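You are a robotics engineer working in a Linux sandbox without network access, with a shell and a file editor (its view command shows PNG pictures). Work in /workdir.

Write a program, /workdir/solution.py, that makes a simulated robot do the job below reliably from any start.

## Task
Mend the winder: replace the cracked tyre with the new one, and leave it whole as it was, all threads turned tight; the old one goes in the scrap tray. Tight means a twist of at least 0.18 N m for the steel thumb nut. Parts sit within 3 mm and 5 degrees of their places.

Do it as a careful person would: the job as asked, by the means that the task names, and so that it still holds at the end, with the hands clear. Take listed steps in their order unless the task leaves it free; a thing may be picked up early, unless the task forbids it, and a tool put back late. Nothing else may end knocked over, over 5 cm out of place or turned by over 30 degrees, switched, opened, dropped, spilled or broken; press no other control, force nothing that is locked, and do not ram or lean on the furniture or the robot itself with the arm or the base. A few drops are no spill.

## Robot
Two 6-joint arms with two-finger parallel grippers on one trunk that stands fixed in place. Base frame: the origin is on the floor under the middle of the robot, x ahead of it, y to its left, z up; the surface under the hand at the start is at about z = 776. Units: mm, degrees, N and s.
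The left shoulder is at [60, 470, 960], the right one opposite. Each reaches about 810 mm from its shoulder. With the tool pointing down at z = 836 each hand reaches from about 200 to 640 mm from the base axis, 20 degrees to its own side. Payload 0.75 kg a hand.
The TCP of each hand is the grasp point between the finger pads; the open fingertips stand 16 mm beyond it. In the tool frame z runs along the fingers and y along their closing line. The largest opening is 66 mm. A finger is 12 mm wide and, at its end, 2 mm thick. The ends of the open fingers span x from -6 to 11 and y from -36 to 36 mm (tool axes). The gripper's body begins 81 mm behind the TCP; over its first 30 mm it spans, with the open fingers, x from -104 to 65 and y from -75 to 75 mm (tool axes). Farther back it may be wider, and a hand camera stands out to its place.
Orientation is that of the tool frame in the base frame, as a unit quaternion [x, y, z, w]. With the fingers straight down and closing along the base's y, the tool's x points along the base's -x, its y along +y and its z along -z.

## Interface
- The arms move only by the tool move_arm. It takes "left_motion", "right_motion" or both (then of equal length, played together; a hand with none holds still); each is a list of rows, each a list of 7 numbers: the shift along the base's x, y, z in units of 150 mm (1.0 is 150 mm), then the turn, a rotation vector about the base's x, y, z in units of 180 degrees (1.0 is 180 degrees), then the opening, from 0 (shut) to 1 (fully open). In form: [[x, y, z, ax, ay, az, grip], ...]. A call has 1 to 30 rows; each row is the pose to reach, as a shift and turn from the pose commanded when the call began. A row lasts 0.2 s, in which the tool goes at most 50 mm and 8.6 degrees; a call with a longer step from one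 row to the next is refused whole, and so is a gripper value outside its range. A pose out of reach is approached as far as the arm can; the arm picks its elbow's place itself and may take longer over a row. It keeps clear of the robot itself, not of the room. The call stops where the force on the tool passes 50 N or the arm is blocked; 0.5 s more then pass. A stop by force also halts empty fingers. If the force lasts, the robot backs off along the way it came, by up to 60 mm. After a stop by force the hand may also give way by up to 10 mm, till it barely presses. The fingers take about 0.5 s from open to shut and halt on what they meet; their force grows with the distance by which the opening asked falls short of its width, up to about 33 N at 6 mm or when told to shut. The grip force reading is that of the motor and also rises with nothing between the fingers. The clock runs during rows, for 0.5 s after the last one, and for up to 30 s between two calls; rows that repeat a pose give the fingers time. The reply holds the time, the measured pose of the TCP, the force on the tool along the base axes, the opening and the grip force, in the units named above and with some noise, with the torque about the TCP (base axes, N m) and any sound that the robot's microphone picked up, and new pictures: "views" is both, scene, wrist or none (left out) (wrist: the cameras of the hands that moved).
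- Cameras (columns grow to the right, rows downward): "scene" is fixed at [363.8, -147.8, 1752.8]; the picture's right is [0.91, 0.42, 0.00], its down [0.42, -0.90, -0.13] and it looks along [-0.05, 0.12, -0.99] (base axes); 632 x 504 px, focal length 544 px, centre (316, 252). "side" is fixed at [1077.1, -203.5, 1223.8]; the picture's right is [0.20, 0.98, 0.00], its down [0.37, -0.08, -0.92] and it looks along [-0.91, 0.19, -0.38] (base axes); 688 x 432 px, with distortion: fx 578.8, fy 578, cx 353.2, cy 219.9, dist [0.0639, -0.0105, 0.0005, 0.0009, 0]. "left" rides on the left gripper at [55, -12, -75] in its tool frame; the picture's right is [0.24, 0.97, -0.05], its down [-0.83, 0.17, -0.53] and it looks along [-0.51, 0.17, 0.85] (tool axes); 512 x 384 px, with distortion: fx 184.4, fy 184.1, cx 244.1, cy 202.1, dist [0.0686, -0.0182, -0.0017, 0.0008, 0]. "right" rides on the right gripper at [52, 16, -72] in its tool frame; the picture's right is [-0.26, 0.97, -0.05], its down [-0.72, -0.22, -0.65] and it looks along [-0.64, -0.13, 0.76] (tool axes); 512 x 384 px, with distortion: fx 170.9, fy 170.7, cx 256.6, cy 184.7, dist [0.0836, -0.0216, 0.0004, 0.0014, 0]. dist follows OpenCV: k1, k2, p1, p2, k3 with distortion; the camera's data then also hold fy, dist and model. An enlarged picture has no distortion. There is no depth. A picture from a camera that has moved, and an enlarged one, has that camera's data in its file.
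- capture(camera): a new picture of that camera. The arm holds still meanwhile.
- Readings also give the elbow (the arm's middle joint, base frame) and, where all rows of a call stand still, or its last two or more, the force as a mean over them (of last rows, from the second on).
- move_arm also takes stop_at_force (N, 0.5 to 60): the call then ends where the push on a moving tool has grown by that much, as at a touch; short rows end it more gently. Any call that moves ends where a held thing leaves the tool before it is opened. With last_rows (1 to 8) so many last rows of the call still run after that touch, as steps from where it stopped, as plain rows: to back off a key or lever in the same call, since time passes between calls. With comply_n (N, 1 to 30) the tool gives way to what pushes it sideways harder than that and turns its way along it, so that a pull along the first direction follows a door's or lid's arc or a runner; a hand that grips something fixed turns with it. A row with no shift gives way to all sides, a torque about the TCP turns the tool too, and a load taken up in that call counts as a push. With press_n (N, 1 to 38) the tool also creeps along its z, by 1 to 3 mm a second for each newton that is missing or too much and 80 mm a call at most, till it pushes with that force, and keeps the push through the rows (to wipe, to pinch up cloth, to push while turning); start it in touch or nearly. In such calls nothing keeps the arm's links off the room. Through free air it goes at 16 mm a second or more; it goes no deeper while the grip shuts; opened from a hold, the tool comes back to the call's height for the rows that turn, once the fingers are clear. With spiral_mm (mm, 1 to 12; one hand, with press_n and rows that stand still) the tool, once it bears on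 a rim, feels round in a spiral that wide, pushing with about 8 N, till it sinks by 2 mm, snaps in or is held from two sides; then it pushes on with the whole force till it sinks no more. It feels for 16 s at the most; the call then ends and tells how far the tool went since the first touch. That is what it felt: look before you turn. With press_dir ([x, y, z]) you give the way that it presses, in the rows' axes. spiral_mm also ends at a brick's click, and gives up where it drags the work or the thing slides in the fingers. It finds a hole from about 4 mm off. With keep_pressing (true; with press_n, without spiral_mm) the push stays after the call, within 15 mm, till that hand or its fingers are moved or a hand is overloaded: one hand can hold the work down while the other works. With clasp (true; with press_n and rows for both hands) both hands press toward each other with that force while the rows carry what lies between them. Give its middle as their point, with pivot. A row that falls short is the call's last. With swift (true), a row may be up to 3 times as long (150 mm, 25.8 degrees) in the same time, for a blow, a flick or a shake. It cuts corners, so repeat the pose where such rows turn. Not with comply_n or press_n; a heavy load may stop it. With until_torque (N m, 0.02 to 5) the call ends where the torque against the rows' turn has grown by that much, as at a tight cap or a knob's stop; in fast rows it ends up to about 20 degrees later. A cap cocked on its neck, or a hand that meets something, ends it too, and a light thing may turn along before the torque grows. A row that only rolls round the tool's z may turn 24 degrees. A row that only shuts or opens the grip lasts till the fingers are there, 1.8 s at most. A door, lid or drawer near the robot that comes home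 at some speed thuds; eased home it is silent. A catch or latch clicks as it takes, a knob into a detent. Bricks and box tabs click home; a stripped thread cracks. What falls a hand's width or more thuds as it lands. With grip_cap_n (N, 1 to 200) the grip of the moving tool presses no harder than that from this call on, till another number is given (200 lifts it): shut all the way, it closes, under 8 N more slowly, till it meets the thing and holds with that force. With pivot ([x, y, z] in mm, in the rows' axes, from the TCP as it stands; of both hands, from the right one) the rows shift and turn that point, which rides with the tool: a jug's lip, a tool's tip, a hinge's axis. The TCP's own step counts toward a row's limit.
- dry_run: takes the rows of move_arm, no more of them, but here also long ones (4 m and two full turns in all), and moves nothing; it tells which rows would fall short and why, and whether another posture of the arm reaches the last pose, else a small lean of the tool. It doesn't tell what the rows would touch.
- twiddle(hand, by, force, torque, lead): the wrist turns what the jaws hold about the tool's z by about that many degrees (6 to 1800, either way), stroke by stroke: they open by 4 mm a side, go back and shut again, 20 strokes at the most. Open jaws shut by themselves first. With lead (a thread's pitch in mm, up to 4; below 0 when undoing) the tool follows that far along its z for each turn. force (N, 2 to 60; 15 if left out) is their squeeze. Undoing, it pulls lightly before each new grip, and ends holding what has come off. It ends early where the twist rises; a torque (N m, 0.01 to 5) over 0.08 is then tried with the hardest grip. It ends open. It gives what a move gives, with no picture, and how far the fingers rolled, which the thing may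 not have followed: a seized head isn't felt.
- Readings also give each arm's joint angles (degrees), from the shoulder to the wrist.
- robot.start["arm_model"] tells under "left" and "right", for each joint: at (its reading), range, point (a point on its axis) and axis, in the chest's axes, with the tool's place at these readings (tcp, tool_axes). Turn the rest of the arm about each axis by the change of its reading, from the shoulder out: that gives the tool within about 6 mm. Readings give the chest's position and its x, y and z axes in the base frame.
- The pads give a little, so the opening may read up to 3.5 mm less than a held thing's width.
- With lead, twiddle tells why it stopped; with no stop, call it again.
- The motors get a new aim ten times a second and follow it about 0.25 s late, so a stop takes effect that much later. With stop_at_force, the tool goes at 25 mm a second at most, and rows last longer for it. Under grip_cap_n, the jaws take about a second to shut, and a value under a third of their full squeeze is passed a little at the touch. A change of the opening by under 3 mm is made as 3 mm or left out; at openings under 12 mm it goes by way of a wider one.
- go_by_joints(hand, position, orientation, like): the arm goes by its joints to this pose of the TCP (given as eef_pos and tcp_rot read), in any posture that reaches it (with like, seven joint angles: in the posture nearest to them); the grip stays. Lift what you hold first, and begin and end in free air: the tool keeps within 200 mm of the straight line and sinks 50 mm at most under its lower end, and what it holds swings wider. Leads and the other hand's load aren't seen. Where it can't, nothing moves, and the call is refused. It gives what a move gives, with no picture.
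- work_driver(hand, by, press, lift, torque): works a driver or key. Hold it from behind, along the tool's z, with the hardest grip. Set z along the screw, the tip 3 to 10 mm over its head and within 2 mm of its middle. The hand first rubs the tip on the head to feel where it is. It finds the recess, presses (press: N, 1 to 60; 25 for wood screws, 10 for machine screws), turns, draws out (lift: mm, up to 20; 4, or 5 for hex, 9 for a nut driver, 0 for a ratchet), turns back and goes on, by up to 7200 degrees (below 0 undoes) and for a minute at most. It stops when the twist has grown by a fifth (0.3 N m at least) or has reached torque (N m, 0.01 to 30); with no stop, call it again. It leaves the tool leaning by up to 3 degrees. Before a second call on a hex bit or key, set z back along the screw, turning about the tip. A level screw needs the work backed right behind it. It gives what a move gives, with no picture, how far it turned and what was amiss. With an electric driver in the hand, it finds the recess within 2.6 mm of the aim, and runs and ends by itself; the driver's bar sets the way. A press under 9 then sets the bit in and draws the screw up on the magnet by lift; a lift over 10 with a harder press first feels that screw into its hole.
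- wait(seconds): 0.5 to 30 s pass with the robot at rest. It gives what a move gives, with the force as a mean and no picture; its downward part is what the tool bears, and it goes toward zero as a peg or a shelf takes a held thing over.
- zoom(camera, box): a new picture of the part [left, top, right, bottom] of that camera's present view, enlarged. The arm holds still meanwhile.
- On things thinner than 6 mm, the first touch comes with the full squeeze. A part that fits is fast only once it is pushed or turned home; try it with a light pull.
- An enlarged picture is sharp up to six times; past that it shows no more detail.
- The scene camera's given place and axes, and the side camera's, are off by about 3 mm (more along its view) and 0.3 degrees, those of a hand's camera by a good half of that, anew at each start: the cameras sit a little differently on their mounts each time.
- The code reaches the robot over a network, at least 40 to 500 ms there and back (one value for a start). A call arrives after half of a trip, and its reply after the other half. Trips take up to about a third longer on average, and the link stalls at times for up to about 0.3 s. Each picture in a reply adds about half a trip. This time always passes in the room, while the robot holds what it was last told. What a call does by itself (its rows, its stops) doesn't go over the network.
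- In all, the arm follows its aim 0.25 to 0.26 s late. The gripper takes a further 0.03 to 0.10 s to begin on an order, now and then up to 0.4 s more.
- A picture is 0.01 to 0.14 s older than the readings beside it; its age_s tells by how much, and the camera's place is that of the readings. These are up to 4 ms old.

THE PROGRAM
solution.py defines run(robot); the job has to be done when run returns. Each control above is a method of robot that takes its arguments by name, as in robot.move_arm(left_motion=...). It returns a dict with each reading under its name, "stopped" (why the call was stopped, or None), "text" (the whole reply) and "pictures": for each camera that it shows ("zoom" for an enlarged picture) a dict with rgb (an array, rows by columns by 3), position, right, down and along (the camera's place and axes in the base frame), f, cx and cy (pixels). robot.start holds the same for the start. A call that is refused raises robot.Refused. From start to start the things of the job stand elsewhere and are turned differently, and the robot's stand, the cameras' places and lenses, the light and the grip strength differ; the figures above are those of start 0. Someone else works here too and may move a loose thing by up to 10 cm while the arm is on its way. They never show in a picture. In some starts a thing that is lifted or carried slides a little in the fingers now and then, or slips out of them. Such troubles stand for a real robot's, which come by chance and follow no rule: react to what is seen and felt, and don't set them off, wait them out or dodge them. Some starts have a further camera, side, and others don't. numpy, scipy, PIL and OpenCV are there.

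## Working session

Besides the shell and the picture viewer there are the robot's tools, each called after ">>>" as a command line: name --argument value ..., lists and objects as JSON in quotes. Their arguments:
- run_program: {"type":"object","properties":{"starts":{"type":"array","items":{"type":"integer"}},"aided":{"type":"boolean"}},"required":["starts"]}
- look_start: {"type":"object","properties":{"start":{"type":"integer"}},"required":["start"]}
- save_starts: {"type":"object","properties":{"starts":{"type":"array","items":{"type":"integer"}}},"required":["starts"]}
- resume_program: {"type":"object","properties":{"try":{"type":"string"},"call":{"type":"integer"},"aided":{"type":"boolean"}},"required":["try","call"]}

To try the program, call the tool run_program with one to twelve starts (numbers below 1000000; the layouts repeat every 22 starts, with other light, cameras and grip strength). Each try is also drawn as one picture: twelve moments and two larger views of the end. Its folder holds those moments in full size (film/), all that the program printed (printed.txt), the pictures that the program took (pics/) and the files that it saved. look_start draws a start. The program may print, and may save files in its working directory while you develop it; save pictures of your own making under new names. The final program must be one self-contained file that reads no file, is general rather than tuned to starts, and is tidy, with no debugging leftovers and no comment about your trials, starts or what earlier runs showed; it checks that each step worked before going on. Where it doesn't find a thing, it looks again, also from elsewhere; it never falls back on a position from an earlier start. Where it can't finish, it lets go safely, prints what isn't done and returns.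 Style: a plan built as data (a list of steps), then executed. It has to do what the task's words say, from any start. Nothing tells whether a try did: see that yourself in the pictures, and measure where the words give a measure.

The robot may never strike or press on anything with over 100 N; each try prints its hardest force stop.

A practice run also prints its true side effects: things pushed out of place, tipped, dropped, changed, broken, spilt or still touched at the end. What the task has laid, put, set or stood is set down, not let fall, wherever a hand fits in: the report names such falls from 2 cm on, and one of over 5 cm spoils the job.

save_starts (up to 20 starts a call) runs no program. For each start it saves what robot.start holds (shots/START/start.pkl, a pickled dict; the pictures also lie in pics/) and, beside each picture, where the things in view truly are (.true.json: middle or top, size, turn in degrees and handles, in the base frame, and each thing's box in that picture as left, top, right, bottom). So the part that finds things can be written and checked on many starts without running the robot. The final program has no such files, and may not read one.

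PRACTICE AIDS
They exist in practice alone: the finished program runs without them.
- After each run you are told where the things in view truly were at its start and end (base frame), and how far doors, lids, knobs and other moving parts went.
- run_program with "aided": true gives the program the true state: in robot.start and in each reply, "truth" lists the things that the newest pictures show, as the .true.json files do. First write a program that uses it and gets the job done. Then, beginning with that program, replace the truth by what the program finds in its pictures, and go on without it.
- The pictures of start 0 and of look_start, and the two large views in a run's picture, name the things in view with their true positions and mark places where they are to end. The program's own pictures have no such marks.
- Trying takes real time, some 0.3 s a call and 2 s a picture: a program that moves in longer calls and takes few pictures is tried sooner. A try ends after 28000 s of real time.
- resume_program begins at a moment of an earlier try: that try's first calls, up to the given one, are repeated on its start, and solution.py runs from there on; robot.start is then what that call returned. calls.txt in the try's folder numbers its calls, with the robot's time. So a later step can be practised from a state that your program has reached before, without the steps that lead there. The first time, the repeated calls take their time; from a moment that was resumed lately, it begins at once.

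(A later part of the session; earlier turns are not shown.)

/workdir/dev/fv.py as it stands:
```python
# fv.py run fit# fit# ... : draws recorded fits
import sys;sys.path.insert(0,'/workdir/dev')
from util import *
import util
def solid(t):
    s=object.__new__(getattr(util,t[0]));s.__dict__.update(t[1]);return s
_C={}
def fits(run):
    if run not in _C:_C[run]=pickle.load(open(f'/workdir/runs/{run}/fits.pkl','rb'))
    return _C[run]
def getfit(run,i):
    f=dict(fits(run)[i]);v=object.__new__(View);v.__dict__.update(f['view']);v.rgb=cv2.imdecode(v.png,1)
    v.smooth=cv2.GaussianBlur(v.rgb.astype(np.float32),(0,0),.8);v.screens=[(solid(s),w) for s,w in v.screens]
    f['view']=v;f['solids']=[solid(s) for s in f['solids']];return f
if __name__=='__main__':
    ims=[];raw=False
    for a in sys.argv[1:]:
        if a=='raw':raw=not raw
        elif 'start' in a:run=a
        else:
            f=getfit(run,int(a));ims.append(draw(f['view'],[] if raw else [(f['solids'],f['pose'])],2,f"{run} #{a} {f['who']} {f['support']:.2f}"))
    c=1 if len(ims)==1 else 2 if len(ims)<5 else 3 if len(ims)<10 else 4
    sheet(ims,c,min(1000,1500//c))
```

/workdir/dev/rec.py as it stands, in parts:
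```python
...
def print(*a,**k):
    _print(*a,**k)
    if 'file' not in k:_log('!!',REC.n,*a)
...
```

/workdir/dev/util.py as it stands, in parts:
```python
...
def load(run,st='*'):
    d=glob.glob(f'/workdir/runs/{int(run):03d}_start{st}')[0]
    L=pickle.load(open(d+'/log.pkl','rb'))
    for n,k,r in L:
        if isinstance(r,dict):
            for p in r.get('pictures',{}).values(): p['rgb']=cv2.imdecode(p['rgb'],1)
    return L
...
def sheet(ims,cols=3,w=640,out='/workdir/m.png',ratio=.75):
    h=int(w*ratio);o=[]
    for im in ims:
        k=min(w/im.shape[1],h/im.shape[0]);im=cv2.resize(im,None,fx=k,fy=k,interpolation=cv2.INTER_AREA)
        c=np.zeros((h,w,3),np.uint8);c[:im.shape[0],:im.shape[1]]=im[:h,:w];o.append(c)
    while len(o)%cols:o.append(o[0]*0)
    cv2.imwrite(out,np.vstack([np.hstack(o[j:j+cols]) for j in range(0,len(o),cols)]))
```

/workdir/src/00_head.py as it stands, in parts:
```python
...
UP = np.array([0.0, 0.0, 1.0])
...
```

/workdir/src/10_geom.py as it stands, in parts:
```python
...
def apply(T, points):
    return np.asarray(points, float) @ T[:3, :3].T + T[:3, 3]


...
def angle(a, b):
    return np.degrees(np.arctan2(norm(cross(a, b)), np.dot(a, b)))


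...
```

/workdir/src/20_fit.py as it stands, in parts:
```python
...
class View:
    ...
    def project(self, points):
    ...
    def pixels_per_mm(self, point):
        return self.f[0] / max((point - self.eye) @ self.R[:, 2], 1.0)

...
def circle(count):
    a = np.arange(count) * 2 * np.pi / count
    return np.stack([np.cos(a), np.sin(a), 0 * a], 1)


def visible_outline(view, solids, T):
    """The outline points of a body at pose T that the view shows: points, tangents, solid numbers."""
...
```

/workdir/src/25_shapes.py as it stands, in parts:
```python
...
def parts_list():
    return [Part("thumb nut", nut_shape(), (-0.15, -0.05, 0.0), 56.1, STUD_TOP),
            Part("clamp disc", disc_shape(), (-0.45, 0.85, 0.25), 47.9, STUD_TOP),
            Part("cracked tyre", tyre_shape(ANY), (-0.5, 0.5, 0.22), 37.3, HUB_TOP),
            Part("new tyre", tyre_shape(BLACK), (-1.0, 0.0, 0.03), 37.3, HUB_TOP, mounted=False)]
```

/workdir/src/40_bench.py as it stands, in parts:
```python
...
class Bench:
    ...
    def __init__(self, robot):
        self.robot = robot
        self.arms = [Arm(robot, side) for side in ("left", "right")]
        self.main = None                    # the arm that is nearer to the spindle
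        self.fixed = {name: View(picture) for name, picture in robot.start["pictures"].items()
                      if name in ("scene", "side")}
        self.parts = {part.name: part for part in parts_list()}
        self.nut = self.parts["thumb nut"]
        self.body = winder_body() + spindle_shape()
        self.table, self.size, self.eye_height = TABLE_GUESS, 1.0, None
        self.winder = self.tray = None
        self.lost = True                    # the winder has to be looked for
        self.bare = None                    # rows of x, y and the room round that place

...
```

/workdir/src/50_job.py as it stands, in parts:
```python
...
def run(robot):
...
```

```bash
cd /workdir && grep -H INJECT runs/022_start*/trace.txt | sed -E 's/runs.022_start//; s/.trace.txt: +INJECT//; s/\[\(.TRUE., \[[^]]*\], ([0-9]+)\)\]/tilt\1/' | paste - - ; for s in 19 3 6; do echo $s; sed -n '/== 2 /,$p' runs/022_start$s/trace.txt | grep -E "recognise thumb|best_grasp|!!" | sed -E 's/array//; s/thumb nut//g; s/lay the  aside: //' | cut -c1-120 | sed -n '1,17p'; done
```

```text
15 160 thumb nut tilt0 [ 2.2  0.2 67.7]	15 191 thumb nut tilt0 [ 1.8  0.7 67.7]
15 319 cracked tyre tilt0 [164.4  -2.5   9.7]	15 370 cracked tyre tilt0 [210.6 -10.3   9.7]
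15 429 new tyre tilt161 [-143.2   90.6   11.7]	15 455 new tyre tilt0 [-144.6  106.5   12.7]
15 527 clamp disc tilt0 [ 1.6  1.4 51.7]	15 565 clamp disc tilt0 [ 1.2  0.4 51.7]
16 154 thumb nut tilt90 [-51.7 -17.3  31.5]	16 187 thumb nut tilt90 [-280.9 -300.  -766.5]
19 174 thumb nut tilt180 [   8.7 -124.1    5.8]	21 158 thumb nut tilt0 [ 3.5 -0.3 67.7]
21 186 thumb nut tilt0 [ 4.6 -0.2 67.7]	21 260 clamp disc tilt0 [ 5.3 -1.8 51.7]
21 295 clamp disc tilt0 [ 3.8 -0.3 89.7]	21 364 cracked tyre tilt29 [-3.3  5.5 45.7]
21 404 cracked tyre tilt0 [-3.6 -1.4 41.7]	21 467 new tyre tilt0 [-179.    78.5   11.7]
21 493 new tyre tilt0 [ 4.1  0.7 41.7]	3 168 thumb nut tilt180 [ -3.4 -86.3   7.8]
3 197 thumb nut tilt90 [ -3.3 -94.6  14.8]	4 145 thumb nut tilt0 [-1.2 -1.5 70.7]
4 181 thumb nut tilt180 [  -2.8 -125.2    5.7]	4 265 clamp disc tilt0 [24.9 98.3  2.7]
4 289 clamp disc tilt0 [ 26.  110.6   2.7]	4 354 cracked tyre tilt180 [114.   -9.6   3.7]
4 407 new tyre tilt0 [-138.8  -30.3    3.7]	4 450 new tyre tilt0 [ 1.3  0.9 43.7]
6 160 thumb nut tilt0 [15.8 82.   7.1]	6 206 thumb nut tilt90 [-92.9  67.1  12.1]
7 164 thumb nut tilt0 [ 0.9  0.3 70.7]	7 200 thumb nut tilt0 [ 1.7  1.2 70.7]
7 277 clamp disc tilt180 [-48.6 -95.    4.7]	7 299 clamp disc tilt179 [-48.6 -95.   90.7]
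7 371 cracked tyre tilt0 [ 4.4  6.6 44.7]	
19
!! 175 the  slipped out of the fingers
 180 recognise  None [('TRUE', [299.0, -87.0, 778.0], 180)]
 181 recognise  None [('TRUE', [299.0, -87.0, 778.0], 180)]
 182 recognise  None [('TRUE', [299.0, -87.0, 778.0], 180)]
 183 recognise  None [('TRUE', [299.0, -87.0, 778.0], 180)]
 184 recognise  None [('TRUE', [299.0, -87.0, 778.0], 180)]
 185 recognise  None [('TRUE', [299.0, -87.0, 778.0], 180)]
 186 recognise  None [('TRUE', [299.0, -87.0, 778.0], 180)]
 187 recognise  None [('TRUE', [299.0, -87.0, 778.0], 180)]
 188 recognise  None [('TRUE', [299.0, -87.0, 778.0], 180)]
 189 recognise  None [('TRUE', [299.0, -87.0, 778.0], 180)]
 191 recognise  None [('TRUE', [299.0, -87.0, 778.0], 180)]
 192 recognise  None [('TRUE', [299.0, -87.0, 778.0], 180)]
 193 recognise  None [('TRUE', [299.0, -87.0, 778.0], 180)]
 194 recognise  None [('TRUE', [299.0, -87.0, 778.0], 180)]
 195 recognise  None [('TRUE', [299.0, -87.0, 778.0], 180)]
 196 recognise  None [('TRUE', [299.0, -87.0, 778.0], 180)]
3
!! 169 the  slipped out of the fingers
 174 recognise  None [('TRUE', [346.0, 12.0, 777.0], 180)]
 175 recognise  None [('TRUE', [346.0, 12.0, 777.0], 180)]
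 176 recognise  (([347.6,  16.1, 773.1]), '2') [('TRUE', [346.0, 12.0, 777.0], 180)]
 176 best_grasp left (56, -4)  [-83.5 -13.   -4.2] tilt [ 2.3 -0. ] 2 [('TRUE', [346.0, 12.0, 777.0], 180)]
 179 recognise  (([344.9,   6.9, 769.5]), '7') [('TRUE', [346.0, 12.0, 777.0], 180)]
 180 best_grasp left (40, -8)  [-86.8 -21.8  -7.7] tilt [ 7.  -2.4] 7 [('TRUE', [346.0, 12.0, 777.0], 180)]
 183 recognise  (([345.8,   6.4, 771.4]), '8') [('TRUE', [346.0, 12.0, 777.0], 180)]
 186 recognise  (([346. ,   6.8, 770.8]), '7') [('TRUE', [346.0, 12.0, 777.0], 180)]
!! 198 the  slipped out of the fingers
 204 recognise  None [('TRUE', [338.0, 10.0, 784.0], 90)]
 205 recognise  None [('TRUE', [338.0, 10.0, 784.0], 90)]
 206 recognise  None [('TRUE', [338.0, 10.0, 784.0], 90)]
 207 recognise  None [('TRUE', [338.0, 10.0, 784.0], 90)]
 208 recognise  None [('TRUE', [338.0, 10.0, 784.0], 90)]
 209 recognise  None [('TRUE', [338.0, 10.0, 784.0], 90)]
 210 recognise  None [('TRUE', [338.0, 10.0, 784.0], 90)]
6
!! 161 the  slipped out of the fingers
 166 recognise  None [('TRUE', [425.0, -117.0, 778.0], 0)]
 167 recognise  (([ 426.7, -117.8,  767.6]), '1') [('TRUE', [425.0, -117.0, 778.0], 0)]
 167 best_grasp right (104, 0)  [ 84.2 -13.6 -11.4] tilt [-0.1  0.7] 1 [('TRUE', [425.0, -117.0, 778.0], 0)]
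 170 recognise  (([ 425.4, -117.9,  773.3]), '4') [('TRUE', [425.0, -117.0, 778.0], 0)]
 171 best_grasp right (128, -4)  [ 83.6 -13.6  -5.7] tilt [-4.3  0.7] 4 [('TRUE', [425.0, -117.0, 778.0], 0)]
 174 recognise  (([ 425.9, -118. ,  777.4]), '3') [('TRUE', [425.0, -117.0, 778.0], 0)]
 177 recognise  (([ 425.4, -117.4,  776.3]), '2') [('TRUE', [425.0, -117.0, 778.0], 0)]
!! 183 the  slipped out of the fingers
 188 recognise  None [('TRUE', [421.0, -129.0, 778.0], 0)]
 189 recognise  (([ 423. , -129.5,  767. ]), '0') [('TRUE', [421.0, -129.0, 778.0], 0)]
 189 best_grasp right (120, 0)  [ 80.5 -25.2 -12. ] tilt [ 0.3 -0. ] 0 [('TRUE', [421.0, -129.0, 778.0], 0)]
 192 recognise  (([ 420.9, -129.7,  773.5]), '4') [('TRUE', [421.0, -129.0, 778.0], 0)]
 193 best_grasp right (144, -4)  [ 78.9 -25.3  -5.4] tilt [-3.6 -0.6] 4 [('TRUE', [421.0, -129.0, 778.0], 0)]
 196 recognise  (([ 421.7, -129.3,  777.2]), '2') [('TRUE', [421.0, -129.0, 778.0], 0)]
 199 recognise  (([ 422.3, -129.1,  777. ]), '2') [('TRUE', [421.0, -129.0, 778.0], 0)]
!! 207 the  slipped out of the fingers
```

```bash
cd /workdir && cat > dev/near.py <<'EOF'
# near.py run name [from] : recognise calls whose guess lies near the true place
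import sys;sys.path.insert(0,'/workdir/dev')
from fv import *
def truths(run,name):
    L=pickle.load(open(f'/workdir/runs/{run}/log.pkl','rb'));out=[];t=None
    for n,k,r in L:
        for x in r.get('truth') or []:
            if name in x['name']:t=x
        out.append(t)
    return out
def cases(run,name,frm=0):
    P=[p for p in parts_list() if name in p.name][0];T=truths(run,name);F=fits(run)
    for i,f in enumerate(F):
        if f['who'] not in('recognise',) or f['n']<frm or (i+1<len(F) and F[i+1]['n']==f['n']):continue
        s=f['solids'][0][1]
        if abs(s['radius']-P.radius)>1 or s['contrast']!=P.shape[0].contrast:continue
        t=T[f['n']];yield i,f,t,norm((apply(f['T'],P.middle)-t['centre'])[:2]),P
if __name__=='__main__':
    for i,f,t,d,P in cases(sys.argv[1],sys.argv[2],int((sys.argv[3:]+[0])[0])):
        if d<30 or f['support']>.55:print(f"#{i} call {f['n']} eye z {f['view']['eye'][2]:.0f} off {d:.0f} true tilt {t['tilt']} fit {f['support']:.2f} tilt {angle(f['pose'][:3,2],UP):.0f} err",(apply(f['pose'],P.middle)-t['centre']).round())
EOF
for s in 19 3 6 16; do echo $s; python3 dev/near.py 022_start$s nut | head -16; done
```

```text
19
#42 call 180 eye z 1714 off 3 true tilt 180 fit 0.54 tilt 58 err [1. 4. 6.]
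#49 call 182 eye z 1714 off 4 true tilt 180 fit 0.53 tilt 55 err [2. 3. 6.]
#53 call 183 eye z 1714 off 122 true tilt 180 fit 0.57 tilt 101 err [109.   7.  41.]
#78 call 189 eye z 1714 off 177 true tilt 180 fit 0.61 tilt 84 err [175.  12.  30.]
#82 call 191 eye z 1126 off 302 true tilt 180 fit 0.60 tilt 28 err [ 233. -182.   15.]
#95 call 196 eye z 1126 off 219 true tilt 180 fit 0.64 tilt 143 err [103. 197.  24.]
#99 call 197 eye z 1126 off 128 true tilt 180 fit 0.70 tilt 25 err [118.  47.  29.]
#101 call 200 eye z 921 off 127 true tilt 180 fit 0.60 tilt 92 err [109.  66.  40.]
#103 call 204 eye z 1714 off 3 true tilt 180 fit 0.54 tilt 20 err [1. 3. 4.]
#112 call 206 eye z 1714 off 5 true tilt 180 fit 0.55 tilt 56 err [2. 5. 9.]
#116 call 207 eye z 1714 off 122 true tilt 180 fit 0.56 tilt 101 err [109.   8.  41.]
#139 call 213 eye z 1714 off 169 true tilt 180 fit 0.67 tilt 84 err [177.   7.  31.]
#143 call 215 eye z 1126 off 303 true tilt 180 fit 0.59 tilt 28 err [ 236. -184.   15.]
#146 call 216 eye z 1126 off 393 true tilt 180 fit 0.61 tilt 156 err [392.  43.  -4.]
#153 call 226 eye z 1714 off 5 true tilt 180 fit 0.57 tilt 55 err [1. 5. 7.]
#161 call 228 eye z 1714 off 13 true tilt 180 fit 0.53 tilt 59 err [2. 5. 8.]
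3
#38 call 174 eye z 1721 off 152 true tilt 180 fit 0.56 tilt 21 err [ 91. 120.  21.]
#43 call 176 eye z 1721 off 4 true tilt 180 fit 0.61 tilt 2 err [ 2.  4. -3.]
#44 call 179 eye z 950 off 4 true tilt 180 fit 0.67 tilt 7 err [-1. -5. -7.]
#45 call 183 eye z 889 off 5 true tilt 180 fit 0.67 tilt 8 err [-0. -6. -5.]
#46 call 186 eye z 886 off 6 true tilt 180 fit 0.66 tilt 7 err [ 0. -5. -6.]
#48 call 204 eye z 1721 off 158 true tilt 90 fit 0.56 tilt 26 err [ 97. 123.  17.]
#62 call 207 eye z 1721 off 9 true tilt 90 fit 0.49 tilt 70 err [ 2.  3. -0.]
#65 call 208 eye z 1721 off 108 true tilt 90 fit 0.63 tilt 83 err [102. -58.  30.]
#71 call 210 eye z 1721 off 151 true tilt 90 fit 0.56 tilt 95 err [ 76. 130.  -0.]
#88 call 213 eye z 1721 off 98 true tilt 90 fit 0.59 tilt 93 err [93.  9.  6.]
#92 call 214 eye z 1721 off 164 true tilt 90 fit 0.77 tilt 65 err [165. -18. -15.]
#98 call 216 eye z 1196 off 125 true tilt 90 fit 0.56 tilt 153 err [ 49. 112.  11.]
#102 call 217 eye z 1196 off 228 true tilt 90 fit 0.59 tilt 145 err [ 71. 220.  -5.]
#105 call 218 eye z 1196 off 338 true tilt 90 fit 0.57 tilt 145 err [340. -74.  -1.]
#110 call 219 eye z 1196 off 6 true tilt 90 fit 0.84 tilt 91 err [-1.  5. -5.]
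#118 call 228 eye z 962 off 16 true tilt 90 fit 0.54 tilt 97 err [9. 7. 1.]
6
#44 call 167 eye z 1759 off 1 true tilt 0 fit 0.78 tilt 1 err [  2.  -1. -10.]
#45 call 170 eye z 950 off 2 true tilt 0 fit 0.71 tilt 4 err [ 0. -1. -5.]
#46 call 174 eye z 889 off 1 true tilt 0 fit 0.70 tilt 3 err [ 1. -1. -0.]
#47 call 177 eye z 886 off 1 true tilt 0 fit 0.69 tilt 2 err [ 0. -0. -1.]
#53 call 189 eye z 1759 off 2 true tilt 0 fit 0.84 tilt 0 err [  2.  -1. -11.]
#54 call 192 eye z 950 off 2 true tilt 0 fit 0.72 tilt 3 err [-0. -1. -5.]
#55 call 196 eye z 889 off 1 true tilt 0 fit 0.75 tilt 2 err [ 1. -0. -1.]
#56 call 199 eye z 885 off 1 true tilt 0 fit 0.77 tilt 2 err [ 1. -0. -1.]
#68 call 214 eye z 1759 off 67 true tilt 90 fit 0.59 tilt 96 err [-66.  18.  -1.]
#74 call 216 eye z 1759 off 14 true tilt 90 fit 0.68 tilt 89 err [-2.  4.  2.]
#76 call 219 eye z 939 off 4 true tilt 90 fit 0.64 tilt 70 err [-28.   5.  19.]
#87 call 225 eye z 1759 off 67 true tilt 90 fit 0.60 tilt 96 err [-66.  18.  -0.]
#93 call 227 eye z 1759 off 14 true tilt 90 fit 0.69 tilt 89 err [-2.  4.  2.]
#95 call 230 eye z 940 off 4 true tilt 90 fit 0.66 tilt 69 err [-28.   5.  17.]
#106 call 236 eye z 1759 off 67 true tilt 90 fit 0.59 tilt 96 err [-66.  18.  -1.]
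#113 call 238 eye z 1759 off 14 true tilt 90 fit 0.68 tilt 89 err [-2.  4.  2.]
16
#46 call 161 eye z 1737 off 5 true tilt 90 fit 0.67 tilt 89 err [ 1.  6. -7.]
#47 call 164 eye z 971 off 6 true tilt 90 fit 0.68 tilt 90 err [-4. -1. -8.]
#48 call 169 eye z 878 off 4 true tilt 90 fit 0.83 tilt 89 err [-3. -0. -4.]
#49 call 172 eye z 863 off 4 true tilt 90 fit 0.76 tilt 89 err [-5.  1. -5.]
#62 call 195 eye z 1737 off 486 true tilt 90 fit 0.60 tilt 81 err [ 228. -415.  773.]
#85 call 199 eye z 1737 off 457 true tilt 90 fit 0.57 tilt 96 err [ 184. -420.  797.]
#92 call 200 eye z 1737 off 336 true tilt 90 fit 0.56 tilt 109 err [ 217. -255.  795.]
#103 call 204 eye z 1134 off 331 true tilt 90 fit 0.59 tilt 21 err [  34. -332.  789.]
#106 call 205 eye z 1134 off 465 true tilt 90 fit 0.59 tilt 22 err [ 215. -418.  819.]
#108 call 206 eye z 1134 off 456 true tilt 90 fit 0.58 tilt 24 err [ 198. -413.  812.]
#113 call 207 eye z 1134 off 516 true tilt 90 fit 0.64 tilt 152 err [ 278. -445.  801.]
#120 call 209 eye z 1134 off 445 true tilt 90 fit 0.60 tilt 90 err [ 184. -402.  825.]
#140 call 225 eye z 1737 off 477 true tilt 90 fit 0.62 tilt 81 err [ 228. -414.  774.]
#168 call 230 eye z 1737 off 336 true tilt 90 fit 0.57 tilt 109 err [ 214. -254.  795.]
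#179 call 234 eye z 1134 off 465 true tilt 90 fit 0.58 tilt 22 err [ 215. -418.  819.]
#182 call 235 eye z 1134 off 352 true tilt 90 fit 0.75 tilt 156 err [ 176. -305.  792.]
```

```bash
cd /workdir && cat > dev/fc.py <<'EOF'
# like fv but cropped on the fit, raw and drawn
import sys;sys.path.insert(0,'/workdir/dev')
from fv import *
def crop(v,solids,T,text,both=True,size=250):
    c=apply(T,(0,0,6));u=v.project(c);r=(solids[0].radius*1.3+8)*v.pixels_per_mm(c);k=size/2/r
    M=np.array([[k,0,size/2-k*u[0]],[0,k,size/2-k*u[1]]]);raw=cv2.warpAffine(np.ascontiguousarray(v.rgb[:,:,::-1]),M,(size,size),flags=cv2.INTER_CUBIC);im=raw.copy()
    p,t,o=visible_outline(v,solids,T)
    for q in v.project(apply(T,p))*k+M[:,2]:cv2.circle(im,(int(q[0]*8),int(q[1]*8)),8,(0,255,0),-1,cv2.LINE_AA,3)
    cv2.putText(im,text,(3,14),0,.45,(0,255,255),1)
    return np.hstack([raw,im]) if both else im
if __name__=='__main__':
    ims=[]
    for a in sys.argv[1:]:
        if 'start' in a:run=a
        else:
            f=getfit(run,int(a));ims.append(crop(f['view'],f['solids'],f['pose'],f"{run[4:]} #{a} {f['support']:.2f}"))
    sheet(ims,3,500,ratio=.5)
EOF
python3 dev/fc.py 022_start19 42 99 022_start3 43 44 46 62 110 118 022_start6 44 46 74 76 022_start16 46 47 48
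```

```text
(no output)
```

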